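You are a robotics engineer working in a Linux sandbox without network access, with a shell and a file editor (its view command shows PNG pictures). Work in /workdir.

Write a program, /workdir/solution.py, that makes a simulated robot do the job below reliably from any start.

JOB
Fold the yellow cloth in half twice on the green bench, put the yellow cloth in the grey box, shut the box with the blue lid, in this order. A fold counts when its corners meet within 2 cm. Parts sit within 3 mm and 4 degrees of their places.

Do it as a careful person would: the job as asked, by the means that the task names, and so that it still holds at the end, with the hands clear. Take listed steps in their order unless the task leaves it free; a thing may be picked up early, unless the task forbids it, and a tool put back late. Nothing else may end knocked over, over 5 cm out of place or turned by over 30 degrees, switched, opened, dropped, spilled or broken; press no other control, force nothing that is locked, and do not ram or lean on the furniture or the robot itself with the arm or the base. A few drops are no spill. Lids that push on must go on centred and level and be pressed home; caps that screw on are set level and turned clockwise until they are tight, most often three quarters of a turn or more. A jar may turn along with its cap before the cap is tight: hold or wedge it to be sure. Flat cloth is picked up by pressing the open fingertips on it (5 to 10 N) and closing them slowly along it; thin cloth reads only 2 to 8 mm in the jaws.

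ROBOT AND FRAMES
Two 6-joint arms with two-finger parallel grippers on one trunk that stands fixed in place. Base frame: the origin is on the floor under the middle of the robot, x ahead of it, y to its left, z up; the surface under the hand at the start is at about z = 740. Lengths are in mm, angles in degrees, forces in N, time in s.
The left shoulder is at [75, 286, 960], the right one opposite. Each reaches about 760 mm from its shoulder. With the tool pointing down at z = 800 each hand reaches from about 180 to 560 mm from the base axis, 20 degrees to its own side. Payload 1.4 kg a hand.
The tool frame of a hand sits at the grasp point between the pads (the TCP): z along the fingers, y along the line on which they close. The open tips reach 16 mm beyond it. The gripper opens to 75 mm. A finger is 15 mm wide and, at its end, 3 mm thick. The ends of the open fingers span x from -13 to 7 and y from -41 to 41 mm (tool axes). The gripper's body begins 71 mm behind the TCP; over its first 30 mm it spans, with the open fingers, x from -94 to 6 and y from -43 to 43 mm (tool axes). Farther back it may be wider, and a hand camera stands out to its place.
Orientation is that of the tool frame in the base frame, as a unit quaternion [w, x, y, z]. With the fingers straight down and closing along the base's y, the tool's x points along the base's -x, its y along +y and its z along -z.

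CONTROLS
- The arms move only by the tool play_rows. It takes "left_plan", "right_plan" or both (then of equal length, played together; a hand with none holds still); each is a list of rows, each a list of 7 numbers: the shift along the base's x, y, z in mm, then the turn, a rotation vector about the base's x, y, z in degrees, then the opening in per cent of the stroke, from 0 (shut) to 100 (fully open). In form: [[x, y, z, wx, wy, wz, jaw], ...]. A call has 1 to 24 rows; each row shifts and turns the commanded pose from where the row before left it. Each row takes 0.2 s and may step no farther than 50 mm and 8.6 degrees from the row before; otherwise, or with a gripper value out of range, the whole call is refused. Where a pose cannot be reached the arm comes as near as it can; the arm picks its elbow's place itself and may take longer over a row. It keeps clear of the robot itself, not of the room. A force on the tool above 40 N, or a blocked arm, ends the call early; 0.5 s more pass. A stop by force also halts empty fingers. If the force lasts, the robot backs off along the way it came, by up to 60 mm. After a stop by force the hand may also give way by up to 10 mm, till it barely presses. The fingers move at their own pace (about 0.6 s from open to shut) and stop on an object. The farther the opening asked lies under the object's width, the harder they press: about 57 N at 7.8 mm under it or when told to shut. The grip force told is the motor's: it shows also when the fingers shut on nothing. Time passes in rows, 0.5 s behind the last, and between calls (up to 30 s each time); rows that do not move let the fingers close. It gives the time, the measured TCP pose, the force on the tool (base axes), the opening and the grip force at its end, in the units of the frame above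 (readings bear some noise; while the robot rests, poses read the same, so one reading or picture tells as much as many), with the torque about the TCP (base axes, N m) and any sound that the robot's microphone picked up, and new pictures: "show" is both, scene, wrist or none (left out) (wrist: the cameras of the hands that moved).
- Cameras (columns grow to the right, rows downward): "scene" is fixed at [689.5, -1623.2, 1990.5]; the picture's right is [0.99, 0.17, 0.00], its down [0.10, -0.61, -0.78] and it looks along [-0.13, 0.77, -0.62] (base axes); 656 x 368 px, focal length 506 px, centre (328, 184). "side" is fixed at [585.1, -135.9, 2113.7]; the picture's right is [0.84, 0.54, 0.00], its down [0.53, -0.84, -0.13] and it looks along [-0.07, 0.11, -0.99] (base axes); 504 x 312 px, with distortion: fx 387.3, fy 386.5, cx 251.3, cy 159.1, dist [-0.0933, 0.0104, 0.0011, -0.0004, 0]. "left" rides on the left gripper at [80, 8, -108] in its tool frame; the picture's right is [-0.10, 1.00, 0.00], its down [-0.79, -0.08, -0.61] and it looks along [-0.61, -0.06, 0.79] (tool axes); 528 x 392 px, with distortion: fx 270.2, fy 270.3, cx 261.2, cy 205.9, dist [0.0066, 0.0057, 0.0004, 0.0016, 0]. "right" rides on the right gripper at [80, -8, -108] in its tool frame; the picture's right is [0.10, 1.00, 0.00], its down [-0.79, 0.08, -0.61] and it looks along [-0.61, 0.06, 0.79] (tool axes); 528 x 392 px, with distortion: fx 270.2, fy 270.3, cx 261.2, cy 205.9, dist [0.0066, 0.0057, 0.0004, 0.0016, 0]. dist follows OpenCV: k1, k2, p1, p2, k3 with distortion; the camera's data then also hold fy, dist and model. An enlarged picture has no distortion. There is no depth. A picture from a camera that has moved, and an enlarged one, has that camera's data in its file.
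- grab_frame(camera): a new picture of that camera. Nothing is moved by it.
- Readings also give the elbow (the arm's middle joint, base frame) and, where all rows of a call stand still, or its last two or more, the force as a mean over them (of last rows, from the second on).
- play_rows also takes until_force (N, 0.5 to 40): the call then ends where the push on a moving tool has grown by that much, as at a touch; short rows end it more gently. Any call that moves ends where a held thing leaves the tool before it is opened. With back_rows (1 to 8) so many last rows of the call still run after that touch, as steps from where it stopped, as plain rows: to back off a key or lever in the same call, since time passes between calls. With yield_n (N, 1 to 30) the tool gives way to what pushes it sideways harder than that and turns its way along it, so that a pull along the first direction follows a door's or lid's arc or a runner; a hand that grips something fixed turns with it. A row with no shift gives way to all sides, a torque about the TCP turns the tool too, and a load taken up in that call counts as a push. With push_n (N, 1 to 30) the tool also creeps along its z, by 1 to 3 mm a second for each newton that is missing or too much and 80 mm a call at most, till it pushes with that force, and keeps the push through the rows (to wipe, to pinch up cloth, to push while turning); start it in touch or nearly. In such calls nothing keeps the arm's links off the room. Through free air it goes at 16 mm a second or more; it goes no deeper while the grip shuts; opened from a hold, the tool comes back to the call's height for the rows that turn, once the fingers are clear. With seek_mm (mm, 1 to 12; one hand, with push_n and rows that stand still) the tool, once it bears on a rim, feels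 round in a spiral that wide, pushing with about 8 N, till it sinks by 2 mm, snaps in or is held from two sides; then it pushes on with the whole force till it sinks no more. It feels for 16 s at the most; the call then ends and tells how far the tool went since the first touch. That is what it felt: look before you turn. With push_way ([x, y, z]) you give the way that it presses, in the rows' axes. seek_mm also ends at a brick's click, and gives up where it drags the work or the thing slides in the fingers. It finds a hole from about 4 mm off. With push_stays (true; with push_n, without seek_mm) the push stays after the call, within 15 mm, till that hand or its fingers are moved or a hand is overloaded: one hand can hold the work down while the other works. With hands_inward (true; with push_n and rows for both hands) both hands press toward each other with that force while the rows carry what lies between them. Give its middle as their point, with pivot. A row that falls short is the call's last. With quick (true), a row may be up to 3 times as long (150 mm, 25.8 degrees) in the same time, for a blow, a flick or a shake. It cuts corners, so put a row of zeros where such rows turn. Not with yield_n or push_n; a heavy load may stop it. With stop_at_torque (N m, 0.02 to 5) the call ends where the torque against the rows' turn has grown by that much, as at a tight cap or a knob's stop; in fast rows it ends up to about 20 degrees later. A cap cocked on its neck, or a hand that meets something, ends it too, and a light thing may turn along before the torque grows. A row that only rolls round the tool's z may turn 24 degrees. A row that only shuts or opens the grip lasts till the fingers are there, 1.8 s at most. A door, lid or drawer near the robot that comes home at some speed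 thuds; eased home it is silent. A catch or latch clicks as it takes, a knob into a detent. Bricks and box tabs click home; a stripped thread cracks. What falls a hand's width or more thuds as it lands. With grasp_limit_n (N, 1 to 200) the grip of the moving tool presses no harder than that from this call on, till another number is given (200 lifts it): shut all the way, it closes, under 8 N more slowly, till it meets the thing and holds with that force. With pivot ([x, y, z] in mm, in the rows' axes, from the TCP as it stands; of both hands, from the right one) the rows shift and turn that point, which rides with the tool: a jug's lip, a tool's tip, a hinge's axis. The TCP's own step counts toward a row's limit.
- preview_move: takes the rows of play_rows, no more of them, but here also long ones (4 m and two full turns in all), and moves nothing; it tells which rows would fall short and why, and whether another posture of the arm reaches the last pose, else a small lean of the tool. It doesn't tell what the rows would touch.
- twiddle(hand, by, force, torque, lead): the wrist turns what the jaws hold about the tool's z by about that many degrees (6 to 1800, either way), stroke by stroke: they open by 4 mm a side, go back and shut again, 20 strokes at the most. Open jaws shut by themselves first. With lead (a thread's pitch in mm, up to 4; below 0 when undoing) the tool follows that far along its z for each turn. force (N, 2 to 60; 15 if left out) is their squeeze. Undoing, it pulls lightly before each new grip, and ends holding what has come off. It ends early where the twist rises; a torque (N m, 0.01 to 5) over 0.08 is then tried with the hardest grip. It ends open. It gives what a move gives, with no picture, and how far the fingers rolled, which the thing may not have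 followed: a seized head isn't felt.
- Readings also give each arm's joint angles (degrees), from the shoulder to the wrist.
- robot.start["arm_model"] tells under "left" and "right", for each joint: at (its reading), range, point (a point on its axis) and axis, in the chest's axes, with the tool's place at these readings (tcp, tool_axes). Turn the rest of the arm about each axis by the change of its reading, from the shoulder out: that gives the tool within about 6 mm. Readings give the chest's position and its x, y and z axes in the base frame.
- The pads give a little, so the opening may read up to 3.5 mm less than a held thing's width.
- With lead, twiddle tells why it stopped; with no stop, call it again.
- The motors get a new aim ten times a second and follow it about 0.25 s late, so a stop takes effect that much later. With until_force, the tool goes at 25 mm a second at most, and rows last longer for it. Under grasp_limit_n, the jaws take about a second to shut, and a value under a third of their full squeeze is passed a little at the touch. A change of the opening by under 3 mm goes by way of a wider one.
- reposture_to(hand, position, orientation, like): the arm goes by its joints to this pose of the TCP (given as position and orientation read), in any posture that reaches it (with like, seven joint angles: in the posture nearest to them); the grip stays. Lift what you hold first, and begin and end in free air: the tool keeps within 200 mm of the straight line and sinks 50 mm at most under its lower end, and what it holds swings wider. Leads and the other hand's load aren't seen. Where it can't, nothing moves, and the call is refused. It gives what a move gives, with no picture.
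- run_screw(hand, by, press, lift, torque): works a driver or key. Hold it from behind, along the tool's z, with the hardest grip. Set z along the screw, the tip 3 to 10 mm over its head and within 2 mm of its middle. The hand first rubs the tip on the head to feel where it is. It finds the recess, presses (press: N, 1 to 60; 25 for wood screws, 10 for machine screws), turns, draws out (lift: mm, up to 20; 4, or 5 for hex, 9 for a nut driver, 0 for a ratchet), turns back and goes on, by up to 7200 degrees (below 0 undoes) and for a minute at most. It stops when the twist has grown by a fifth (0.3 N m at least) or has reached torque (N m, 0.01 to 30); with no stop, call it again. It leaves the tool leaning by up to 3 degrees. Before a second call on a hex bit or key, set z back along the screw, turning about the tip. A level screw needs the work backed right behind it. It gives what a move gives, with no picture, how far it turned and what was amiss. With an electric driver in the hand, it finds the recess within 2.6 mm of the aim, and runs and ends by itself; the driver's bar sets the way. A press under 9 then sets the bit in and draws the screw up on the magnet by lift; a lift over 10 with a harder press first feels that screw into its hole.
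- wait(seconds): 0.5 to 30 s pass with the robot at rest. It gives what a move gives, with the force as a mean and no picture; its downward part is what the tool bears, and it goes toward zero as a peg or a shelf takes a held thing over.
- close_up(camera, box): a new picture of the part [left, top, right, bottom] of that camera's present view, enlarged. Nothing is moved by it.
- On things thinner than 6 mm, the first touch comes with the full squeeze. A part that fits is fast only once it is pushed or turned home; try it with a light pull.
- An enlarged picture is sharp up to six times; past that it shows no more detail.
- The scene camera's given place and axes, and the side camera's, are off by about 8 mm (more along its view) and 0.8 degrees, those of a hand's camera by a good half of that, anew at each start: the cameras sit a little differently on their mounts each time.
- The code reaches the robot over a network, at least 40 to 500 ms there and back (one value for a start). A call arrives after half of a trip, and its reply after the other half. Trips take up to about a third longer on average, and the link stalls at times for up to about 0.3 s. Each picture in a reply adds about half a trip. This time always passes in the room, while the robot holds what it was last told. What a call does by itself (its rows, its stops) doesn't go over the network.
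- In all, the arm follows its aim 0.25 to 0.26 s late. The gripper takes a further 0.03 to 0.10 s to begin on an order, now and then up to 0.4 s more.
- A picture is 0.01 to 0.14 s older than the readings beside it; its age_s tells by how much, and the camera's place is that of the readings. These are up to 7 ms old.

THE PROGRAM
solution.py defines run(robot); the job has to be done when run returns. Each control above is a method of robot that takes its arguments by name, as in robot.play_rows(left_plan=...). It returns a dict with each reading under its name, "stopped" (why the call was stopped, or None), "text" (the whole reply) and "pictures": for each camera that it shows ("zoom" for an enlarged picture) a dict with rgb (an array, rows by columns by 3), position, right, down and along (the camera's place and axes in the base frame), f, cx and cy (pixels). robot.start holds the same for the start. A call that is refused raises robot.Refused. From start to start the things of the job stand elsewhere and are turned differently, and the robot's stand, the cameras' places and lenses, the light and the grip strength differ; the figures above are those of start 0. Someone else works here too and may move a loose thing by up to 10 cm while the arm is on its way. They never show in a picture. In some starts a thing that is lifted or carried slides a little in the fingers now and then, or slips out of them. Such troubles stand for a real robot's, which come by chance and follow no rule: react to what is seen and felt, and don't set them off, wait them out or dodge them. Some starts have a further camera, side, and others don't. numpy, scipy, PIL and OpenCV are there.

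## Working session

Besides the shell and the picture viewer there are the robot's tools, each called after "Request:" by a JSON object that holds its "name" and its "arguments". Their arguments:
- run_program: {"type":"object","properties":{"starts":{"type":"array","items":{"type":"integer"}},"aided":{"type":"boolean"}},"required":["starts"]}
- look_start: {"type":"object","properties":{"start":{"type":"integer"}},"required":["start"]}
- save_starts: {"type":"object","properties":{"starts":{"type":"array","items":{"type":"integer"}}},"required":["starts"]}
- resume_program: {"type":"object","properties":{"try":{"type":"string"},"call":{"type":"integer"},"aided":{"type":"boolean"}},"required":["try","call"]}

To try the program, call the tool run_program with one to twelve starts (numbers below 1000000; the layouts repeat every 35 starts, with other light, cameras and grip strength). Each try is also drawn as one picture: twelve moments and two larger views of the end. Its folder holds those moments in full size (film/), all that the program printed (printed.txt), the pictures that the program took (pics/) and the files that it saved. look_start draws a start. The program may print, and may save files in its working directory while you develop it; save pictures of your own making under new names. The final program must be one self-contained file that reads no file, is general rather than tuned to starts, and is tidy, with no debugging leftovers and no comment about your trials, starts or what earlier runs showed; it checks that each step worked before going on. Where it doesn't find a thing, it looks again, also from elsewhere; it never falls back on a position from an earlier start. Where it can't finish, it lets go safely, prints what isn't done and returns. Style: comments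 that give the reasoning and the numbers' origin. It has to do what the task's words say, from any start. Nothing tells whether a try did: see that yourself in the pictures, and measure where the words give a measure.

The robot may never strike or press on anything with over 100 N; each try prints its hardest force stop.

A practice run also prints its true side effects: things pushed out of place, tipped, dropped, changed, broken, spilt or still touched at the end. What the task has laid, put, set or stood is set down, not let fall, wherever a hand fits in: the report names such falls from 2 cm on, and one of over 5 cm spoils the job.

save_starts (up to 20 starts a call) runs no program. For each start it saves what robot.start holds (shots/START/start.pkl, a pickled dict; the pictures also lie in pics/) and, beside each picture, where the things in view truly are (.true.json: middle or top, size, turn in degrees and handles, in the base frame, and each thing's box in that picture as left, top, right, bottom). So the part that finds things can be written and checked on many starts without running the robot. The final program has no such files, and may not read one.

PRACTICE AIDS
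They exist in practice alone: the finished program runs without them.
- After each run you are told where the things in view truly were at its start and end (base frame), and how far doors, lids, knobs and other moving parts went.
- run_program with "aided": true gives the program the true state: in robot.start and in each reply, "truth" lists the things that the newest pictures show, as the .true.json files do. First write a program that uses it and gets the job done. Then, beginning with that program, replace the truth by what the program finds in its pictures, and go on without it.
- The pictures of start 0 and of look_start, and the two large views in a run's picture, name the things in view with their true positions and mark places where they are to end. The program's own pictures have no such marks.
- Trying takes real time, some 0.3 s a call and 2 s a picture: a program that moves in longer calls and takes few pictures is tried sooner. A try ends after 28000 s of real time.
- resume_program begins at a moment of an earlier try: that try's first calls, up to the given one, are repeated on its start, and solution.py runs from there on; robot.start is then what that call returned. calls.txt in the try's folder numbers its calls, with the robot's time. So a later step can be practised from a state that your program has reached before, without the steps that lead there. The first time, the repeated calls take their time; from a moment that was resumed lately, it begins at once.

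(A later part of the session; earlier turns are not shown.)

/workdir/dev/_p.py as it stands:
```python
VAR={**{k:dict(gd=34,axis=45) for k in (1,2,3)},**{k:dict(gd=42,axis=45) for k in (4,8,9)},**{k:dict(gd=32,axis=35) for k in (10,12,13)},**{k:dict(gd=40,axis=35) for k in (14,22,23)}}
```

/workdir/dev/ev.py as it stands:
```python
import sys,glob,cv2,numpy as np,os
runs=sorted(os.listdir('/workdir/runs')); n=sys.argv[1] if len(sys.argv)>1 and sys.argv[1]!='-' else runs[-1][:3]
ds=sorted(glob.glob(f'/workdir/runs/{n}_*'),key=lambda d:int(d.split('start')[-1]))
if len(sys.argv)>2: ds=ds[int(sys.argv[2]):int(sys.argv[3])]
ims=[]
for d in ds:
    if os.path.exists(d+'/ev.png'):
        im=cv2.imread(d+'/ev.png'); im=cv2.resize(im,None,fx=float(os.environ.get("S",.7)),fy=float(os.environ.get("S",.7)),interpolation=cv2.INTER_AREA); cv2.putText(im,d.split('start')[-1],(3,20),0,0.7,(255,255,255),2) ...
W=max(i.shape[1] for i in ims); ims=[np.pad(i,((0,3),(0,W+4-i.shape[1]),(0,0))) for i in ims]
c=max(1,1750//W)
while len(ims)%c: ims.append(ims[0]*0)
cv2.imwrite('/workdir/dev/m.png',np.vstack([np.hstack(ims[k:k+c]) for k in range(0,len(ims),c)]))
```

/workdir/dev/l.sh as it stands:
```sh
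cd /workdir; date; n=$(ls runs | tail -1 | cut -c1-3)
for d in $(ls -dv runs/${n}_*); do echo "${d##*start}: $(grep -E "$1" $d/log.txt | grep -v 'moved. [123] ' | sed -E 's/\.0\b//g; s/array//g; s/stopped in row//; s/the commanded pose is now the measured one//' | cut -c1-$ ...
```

Request:
{"name": "run_program", "arguments": {"starts": [1,2,3,4,8,9,10,12,13,14,22,23], "aided": true}}

```text
start 1: the program ran to its end; ended at 182 s after 111 calls; force stops 0; side effects: none; picture: runs/087_start1/film.png
truly, at the start (base frame, mm): yellow cloth middle [479.0, -72.0, 741.0]; green bench top [599.0, -50.0, 740.0], turned -90.0 degrees; box top [450.0, -370.0, 744.0], turned -90.0 degrees; blue lid middle [436.0, 246.0, 758.0], turned 1.0 degrees; grey box middle [450.0, -370.0, 762.0], turned -90.0 degrees
truly, at the end (base frame, mm): yellow cloth middle [458.0, -23.0, 748.0]; green bench top [599.0, -50.0, 740.0], turned -90.0 degrees; box top [450.0, -370.0, 744.0], turned -90.0 degrees; blue lid middle [436.0, 246.0, 758.0], turned 1.0 degrees; grey box middle [450.0, -370.0, 762.0], turned -90.0 degrees

start 2: the program ran to its end; ended at 174 s after 112 calls; force stops 0; side effects: none; picture: runs/087_start2/film.png
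truly, at the start (base frame, mm): yellow cloth middle [447.0, -26.0, 741.0]; green bench top [549.0, -50.0, 740.0], turned -90.0 degrees; box top [400.0, -370.0, 744.0], turned -90.0 degrees; blue lid middle [412.0, 326.0, 758.0], turned -103.0 degrees; grey box middle [400.0, -370.0, 762.0], turned -90.0 degrees
truly, at the end (base frame, mm): yellow cloth middle [449.0, -6.0, 746.0]; green bench top [549.0, -50.0, 740.0], turned -90.0 degrees; box top [400.0, -370.0, 744.0], turned -90.0 degrees; blue lid middle [412.0, 326.0, 758.0], turned -103.0 degrees; grey box middle [400.0, -370.0, 762.0], turned -90.0 degrees

start 3: the program ran to its end; ended at 206 s after 109 calls; force stops 0; side effects: none; picture: runs/087_start3/film.png
truly, at the start (base frame, mm): yellow cloth middle [392.0, 21.0, 741.0]; green bench top [549.0, 0.0, 740.0], turned -90.0 degrees; box top [400.0, -320.0, 744.0], turned -90.0 degrees; blue lid middle [432.0, 356.0, 758.0], turned 54.0 degrees; grey box middle [400.0, -320.0, 762.0], turned -90.0 degrees
truly, at the end (base frame, mm): yellow cloth middle [460.0, 26.0, 748.0]; green bench top [549.0, 0.0, 740.0], turned -90.0 degrees; box top [400.0, -320.0, 744.0], turned -90.0 degrees; blue lid middle [432.0, 356.0, 758.0], turned 54.0 degrees; grey box middle [400.0, -320.0, 762.0], turned -90.0 degrees

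start 4: the program ran to its end; ended at 183 s after 109 calls; force stops 0; side effects: none; picture: runs/087_start4/film.png
truly, at the start (base frame, mm): yellow cloth middle [375.0, 2.0, 741.0]; green bench top [549.0, 0.0, 740.0], turned -90.0 degrees; box top [400.0, -320.0, 744.0], turned -90.0 degrees; blue lid middle [519.0, 420.0, 758.0], turned 106.0 degrees; grey box middle [400.0, -320.0, 762.0], turned -90.0 degrees
truly, at the end (base frame, mm): yellow cloth middle [452.0, 18.0, 747.0]; green bench top [549.0, 0.0, 740.0], turned -90.0 degrees; box top [400.0, -320.0, 744.0], turned -90.0 degrees; blue lid middle [519.0, 420.0, 758.0], turned 106.0 degrees; grey box middle [400.0, -320.0, 762.0], turned -90.0 degrees

start 8: the program ran to its end; ended at 179 s after 116 calls; force stops 0; side effects: none; picture: runs/087_start8/film.png
truly, at the start (base frame, mm): yellow cloth middle [514.0, -42.0, 741.0]; green bench top [649.0, -50.0, 740.0], turned -90.0 degrees; box top [500.0, -370.0, 744.0], turned -90.0 degrees; blue lid middle [570.0, 317.0, 758.0], turned 94.0 degrees; grey box middle [500.0, -370.0, 762.0], turned -90.0 degrees
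truly, at the end (base frame, mm): yellow cloth middle [473.0, -21.0, 746.0]; green bench top [649.0, -50.0, 740.0], turned -90.0 degrees; box top [500.0, -370.0, 744.0], turned -90.0 degrees; blue lid middle [570.0, 317.0, 758.0], turned 94.0 degrees; grey box middle [500.0, -370.0, 762.0], turned -90.0 degrees

start 9: the program ran to its end; ended at 170 s after 111 calls; force stops 0; side effects: none; picture: runs/087_start9/film.png
truly, at the start (base frame, mm): yellow cloth middle [396.0, -46.0, 741.0]; green bench top [549.0, 0.0, 740.0], turned -90.0 degrees; box top [400.0, -320.0, 744.0], turned -90.0 degrees; blue lid middle [459.0, 301.0, 758.0], turned -161.0 degrees; grey box middle [400.0, -320.0, 762.0], turned -90.0 degrees
truly, at the end (base frame, mm): yellow cloth middle [448.0, 8.0, 749.0]; green bench top [549.0, 0.0, 740.0], turned -90.0 degrees; box top [400.0, -320.0, 744.0], turned -90.0 degrees; blue lid middle [470.0, 241.0, 758.0], turned -161.0 degrees; grey box middle [400.0, -320.0, 762.0], turned -90.0 degrees

start 10: the program ran to its end; ended at 219 s after 111 calls; force stops 0; side effects: none; picture: runs/087_start10/film.png
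truly, at the start (base frame, mm): yellow cloth middle [380.0, -56.0, 741.0]; green bench top [549.0, -50.0, 740.0], turned -90.0 degrees; box top [400.0, -370.0, 744.0], turned -90.0 degrees; blue lid middle [454.0, 301.0, 758.0], turned 178.0 degrees; grey box middle [400.0, -370.0, 762.0], turned -90.0 degrees
truly, at the end (base frame, mm): yellow cloth middle [454.0, -18.0, 747.0]; green bench top [549.0, -50.0, 740.0], turned -90.0 degrees; box top [400.0, -370.0, 744.0], turned -90.0 degrees; blue lid middle [454.0, 301.0, 758.0], turned 178.0 degrees; grey box middle [400.0, -370.0, 762.0], turned -90.0 degrees

start 12: the program ran to its end; ended at 192 s after 111 calls; force stops 0; side effects: none; picture: runs/087_start12/film.png
truly, at the start (base frame, mm): yellow cloth middle [458.0, -19.0, 741.0]; green bench top [599.0, 0.0, 740.0], turned -90.0 degrees; box top [450.0, -320.0, 744.0], turned -90.0 degrees; blue lid middle [472.0, 371.0, 758.0], turned 111.0 degrees; grey box middle [450.0, -320.0, 762.0], turned -90.0 degrees
truly, at the end (base frame, mm): yellow cloth middle [469.0, 7.0, 747.0]; green bench top [599.0, 0.0, 740.0], turned -90.0 degrees; box top [450.0, -320.0, 744.0], turned -90.0 degrees; blue lid middle [472.0, 371.0, 758.0], turned 111.0 degrees; grey box middle [450.0, -320.0, 762.0], turned -90.0 degrees

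start 13: the program ran to its end; ended at 196 s after 117 calls; force stops 0; side effects: none; picture: runs/087_start13/film.png
truly, at the start (base frame, mm): yellow cloth middle [426.0, -17.0, 741.0]; green bench top [599.0, 0.0, 740.0], turned -90.0 degrees; box top [450.0, -320.0, 744.0], turned -90.0 degrees; blue lid middle [504.0, 355.0, 758.0], turned 124.0 degrees; grey box middle [450.0, -320.0, 762.0], turned -90.0 degrees
truly, at the end (base frame, mm): yellow cloth middle [447.0, 12.0, 748.0]; green bench top [599.0, 0.0, 740.0], turned -90.0 degrees; box top [450.0, -320.0, 744.0], turned -90.0 degrees; blue lid middle [504.0, 355.0, 758.0], turned 124.0 degrees; grey box middle [450.0, -320.0, 762.0], turned -90.0 degrees

start 14: the program ran to its end; ended at 203 s after 113 calls; force stops 0; side effects: none; picture: runs/087_start14/film.png
truly, at the start (base frame, mm): yellow cloth middle [416.0, -40.0, 741.0]; green bench top [549.0, -50.0, 740.0], turned -90.0 degrees; box top [400.0, -370.0, 744.0], turned -90.0 degrees; blue lid middle [440.0, 389.0, 758.0], turned -97.0 degrees; grey box middle [400.0, -370.0, 762.0], turned -90.0 degrees
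truly, at the end (base frame, mm): yellow cloth middle [437.0, -25.0, 747.0]; green bench top [549.0, -50.0, 740.0], turned -90.0 degrees; box top [400.0, -370.0, 744.0], turned -90.0 degrees; blue lid middle [440.0, 389.0, 758.0], turned -97.0 degrees; grey box middle [400.0, -370.0, 762.0], turned -90.0 degrees

start 22: the program ran to its end; ended at 198 s after 117 calls; force stops 0; side effects: none; picture: runs/087_start22/film.png
truly, at the start (base frame, mm): yellow cloth middle [412.0, -37.0, 741.0]; green bench top [549.0, -50.0, 740.0], turned -90.0 degrees; box top [400.0, -370.0, 744.0], turned -90.0 degrees; blue lid middle [371.0, 266.0, 758.0], turned 139.0 degrees; grey box middle [400.0, -370.0, 762.0], turned -90.0 degrees
truly, at the end (base frame, mm): yellow cloth middle [428.0, -19.0, 747.0]; green bench top [549.0, -50.0, 740.0], turned -90.0 degrees; box top [400.0, -370.0, 744.0], turned -90.0 degrees; blue lid middle [371.0, 266.0, 758.0], turned 139.0 degrees; grey box middle [400.0, -370.0, 762.0], turned -90.0 degrees

start 23: the program ran to its end; ended at 224 s after 112 calls; force stops 0; side effects: none; picture: runs/087_start23/film.png
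truly, at the start (base frame, mm): yellow cloth middle [369.0, -37.0, 741.0]; green bench top [549.0, -50.0, 740.0], turned -90.0 degrees; box top [400.0, -370.0, 744.0], turned -90.0 degrees; blue lid middle [507.0, 324.0, 758.0], turned 144.0 degrees; grey box middle [400.0, -370.0, 762.0], turned -90.0 degrees
truly, at the end (base frame, mm): yellow cloth middle [452.0, -21.0, 747.0]; green bench top [549.0, -50.0, 740.0], turned -90.0 degrees; box top [400.0, -370.0, 744.0], turned -90.0 degrees; blue lid middle [507.0, 324.0, 758.0], turned 144.0 degrees; grey box middle [400.0, -370.0, 762.0], turned -90.0 degrees
```

```bash
cd /workdir && W=110 bash dev/l.sh 'TROUBLE|^extents|VAR|STOP|SKIP|gather|^corner|side '; S=.52 python3 dev/ev.py -
```

```text
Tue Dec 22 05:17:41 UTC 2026
1: VAR {'gd': 34, 'axis': 45}|STOPPED 96.9 [' 12 (left hand): the held thing left the tool; '] [5.1]|extents [120, 121] 3.4 3.2|corner 49.21 3.1 3.72 -44.49 38.72|gather 3.7|side -125 40 95 30|gather lifted 3.7|
2: VAR {'gd': 34, 'axis': 45}|extents [121, 111] 5.8 3.2|corner 43.22 2.25 1.67 -39.54 35.82|STOPPED 140.6 [' 10 (right hand): the held thing left the tool; '] [34.1]|gather 4.6|side -125 40 95 30|gather lifted 4.5|
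3: VAR {'gd': 34, 'axis': 45}|extents [120, 123] 4 3.3|corner 45.05 12.01 -7.49 -36.32 33.25|gather 2.7|side -125 40 95 30|gather lifted 2.7|
4: VAR {'gd': 42, 'axis': 45}|extents [118, 118] 3.9 3.2|corner 45.98 1.29 2.11 -44.72 43.69|gather 6.5|side -125 40 95 30|gather lifted 6.5|
8: VAR {'gd': 42, 'axis': 45}|STOPPED 95.3 [' 12 (left hand): the held thing left the tool; '] [6.7]|extents [114, 112] 4.2 3.8|corner 42.77 3.53 3.67 -41.48 43.42|gather 6|side -125 40 95 30|gather lifted 5.3|
9: VAR {'gd': 42, 'axis': 45}|extents [121, 117] 3.9 3.2|corner 45.93 0.05 2 -55.27 43.25|gather 6.1|side -125 40 95 30|gather lifted 6.1|
10: VAR {'gd': 32, 'axis': 35}|extents [118, 129] 3.3 3.4|corner 38.22 2.79 3.72 -64.37 30.85|gather 3|side -125 40 95 30|gather lifted 3|
12: VAR {'gd': 32, 'axis': 35}|extents [118, 112] 3.9 3.4|corner 39.5 1.34 0.97 -49.92 28.01|gather 4.4|side -125 40 95 30|gather lifted 4.4|
13: VAR {'gd': 32, 'axis': 35}|extents [121, 114] 3.5 2.9|corner 33.37 6.45 1.22 -40.32 22.79|STOPPED 157.3 [' 8 (right hand): the held thing left the tool; '] [44.7]|STOPPED 160.3 [' 8 (right hand): the held thing left the tool; '] [14.7]|gather 4.2|side -125 40 95 30|gather lifted 4.2|
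14: VAR {'gd': 40, 'axis': 35}|extents [115, 115] 4.8 3.3|corner 38.48 2.66 0.96 -54.65 33.13|gather 4.8|side -125 40 95 30|gather lifted 4.8|
22: VAR {'gd': 40, 'axis': 35}|STOPPED 47.3 [' 6 (right hand): the held thing left the tool; '] [5.1, 4.9]|extents [119, 115] 3.7 3.1|corner 32.16 4.15 3.33 -52.23 27.8|gather 4.9|side -125 40 95 30|gather lifted 4.9|
23: VAR {'gd': 40, 'axis': 35}|extents [116, 111] 4.3 2.8|corner 36.86 3.63 2.12 -56.51 30.13|STOPPED 185.3 [' 17 (right hand): the held thing left the tool; '] [11.5]|gather 5.4|side -125 40 95 30|gather lifted 5.4|
```

View /workdir/dev/m.png

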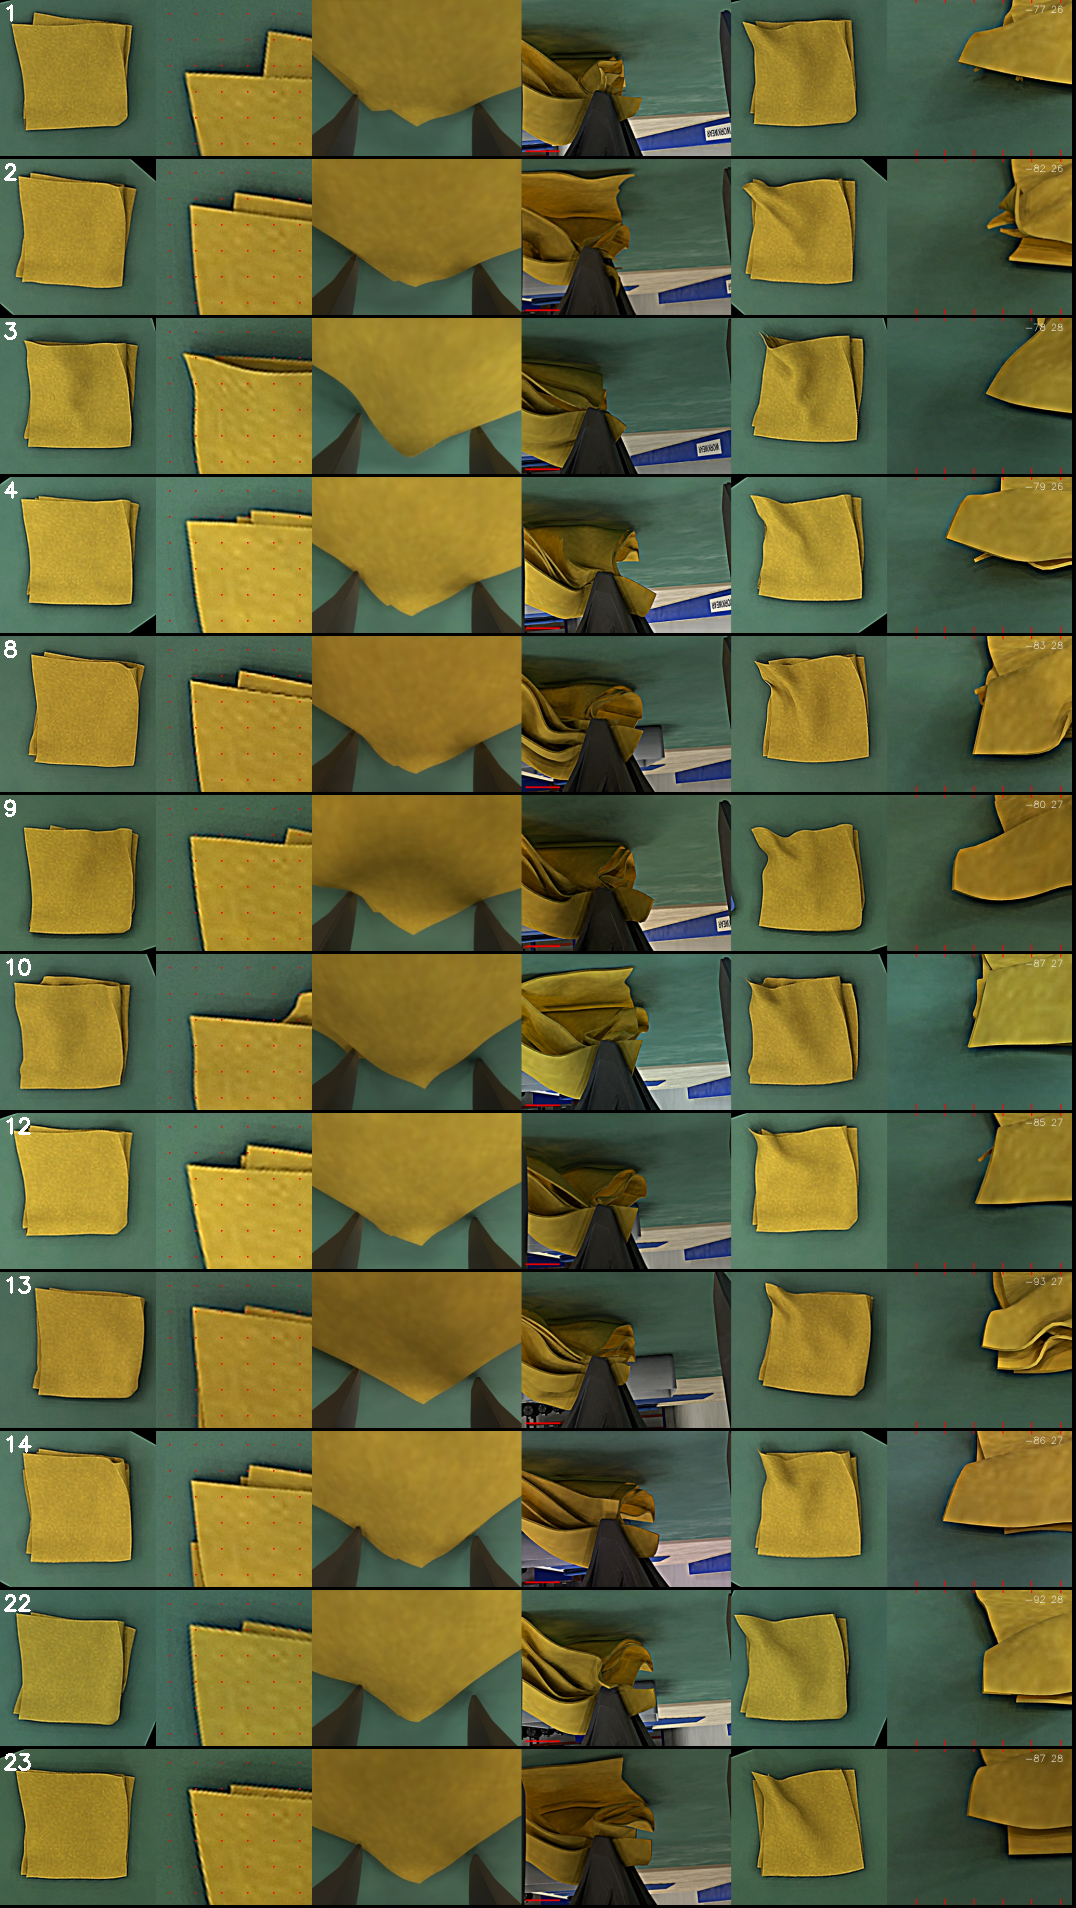

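```bash
cd /workdir && ls && ls dev src && wc -l src/*.py && cat dev/x.sh && cat dev/e.py
```

```text
__pycache__
dev
pics
runs
shots
solution.py
src
start0
dev:
_ck.py
_p.py
a_base_old.py
all_left.png
all_right.png
all_scene.png
all_side.png
an_cal.py
b.sh
b_job_old.py
boxes.py
cams.py
core.py
dbg.py
e.py
e1.py
e10.py
e11.py
e12.py
e13.py
e14.py
e15.py
e16.py
e17.py
e18.py
e19.py
e2.py
e20.py
e21.py
e22.py
e23.py
e24.py
e25.py
e27.py
e3.py
e30.py
e31.py
e32.py
e33.py
e34.py
e35.py
e36.py
e4.py
e5.py
e6.py
e7.py
e8.py
e9.py
e_cal.py
ev.py
ex.py
f1.py
f1a.py
f2.py
f3.py
f4.py
fold.py
g.sh
kin.py
l.sh
lay.py
lib0.py
list.py
m.png
m2.png
mk.sh
mkr.sh
mont.py
off.py
off2.py
om.py
om2.py
om3.py
q1.py
r22.py
r25.py
reg.py
res.sh
sm.py
sm2.py
src_055
src_069
src_070
src_083
t1.py
t2.py
t_away.py
t_bow.py
t_cal.py
t_flip.py
t_in.py
t_k.py
t_plan.py
t_reach.py
t_spat.py
t_sq.py
t_x.py
tips.py
v.sh
wrap.py
x.sh

src:
a_base.py
b_job.py
c_cloth.py
d_lid.py
dbg.py
  690 src/a_base.py
  118 src/b_job.py
  375 src/c_cloth.py
  172 src/d_lid.py
  329 src/dbg.py
 1684 total
# usage: x.sh exp.py 'VAR dict'
cd /workdir; echo "VAR=$2" > dev/_p.py; cat src/a_base.py src/b_job.py src/c_cloth.py src/d_lid.py src/dbg.py dev/_p.py $1 dev/wrap.py > solution.py; python3 -m py_compile solution.py; python3 -m pyflakes solution.py 2>/dev/null | grep -v "multiple\|unused\|redefinition"; date
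def let_go(rig): raise Done
D.update(diag=0,along=0,low=0,axis=45,gd=40,drag=70)
def tz(*a,**k): pass
def side_look(rig,C,way,mm=45):
    a=rig.left
    for yaw,tilt,d,h in [(way-90-k,t,d,h) for k in (35,25,15,0) for t in (40,30,20) for d,h in((95,30),(115,30),(115,50))]:
        g={a:(C*[1,1,0]+UP*(rig.bench+h)-d*heading(yaw),hand_axes(yaw,tilt))}
        if a.reaches(*g[a],4) and rig.allows([raised(g,40),g]): break
    else: note('no side view'); return
    note('side',yaw-way,tilt,d,h)
    rig.travel(raised(g,40),75); rig.move([g],80); rig.hold([a],[75]); cz(rig,a,C,mm); _E[-1]=_E[-1][:]; rig.move([raised(g,60)],80); rig.travel({a:rig.home(a)})
def find_grip(rig, packet):
    arm = rig.right
    k = int(np.argmax((packet.corners - packet.middle) @ heading(45)))
    way = bearing(packet.normals[k] + packet.normals[k - 1])
    above = {arm: (packet.corners[k] - 28 * heading(way) + 35 * UP, hand_axes(way, 8))}
    rig.travel({**raised(above, 35), rig.left: rig.home(rig.left)}, STROKE)
    rig.move([eased(above)], 70)
    rig.settle(eased(above), 2)
    view=rig.look(arm); corner=packet.corners[k]
    seen = view.on_level(view.cloth_border(1), corner[2] + 4) - corner
    seen = seen[np.linalg.norm(seen, axis=1) < 85]
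    way += P['axis']-45
    along,cross=seen@heading(way),seen@heading(way+90)
    tip=np.percentile(along,99.5); band=np.abs(along-(tip-P['gd']))<5
    note('corner',way,tip,cross[along>tip-2].mean(),cross[band].min() if band.any() else None,cross[band].max() if band.any() else None)
    mid=cross[along>tip-2].mean()-P['gd']*np.tan(np.radians(45-P['axis']))*0.8-3
    return corner+(tip-P['gd'])*heading(way)+mid*heading(way+90), way
def stow(rig):
    a=rig.right; packet=inspect(rig); grip,way=find_grip(rig,packet); P.update(steps=(0,),ez=1)
    grips=gather(rig,grip,way)
    up={a:(grip+50*UP-12*heading(way),grips[a][1])}
    rig.move([up],60); side_look(rig,grip+38*UP+5*heading(way),way); note('gather lifted',a.width)
    rig.move([shifted(grips,15*UP),shifted(grips,3*UP)],50)
    rig.hold([a], [8, 16, 24, 32, 40, 40]); rig.move([raised(grips, 40), raised(grips, 80)], 60); rig.travel({a:rig.home(a)})
    overhead(rig,packet.middle,'q'); im=cv2.imread('o_q.png')[...,::-1]; ev_add(np.clip(im*3.-2.*cv2.GaussianBlur(im,(0,0),3),0,255).astype(np.uint8))
    low_view(rig,rig.left,grip+25*heading(way),way-125,150,80,32)
    raise Done
```

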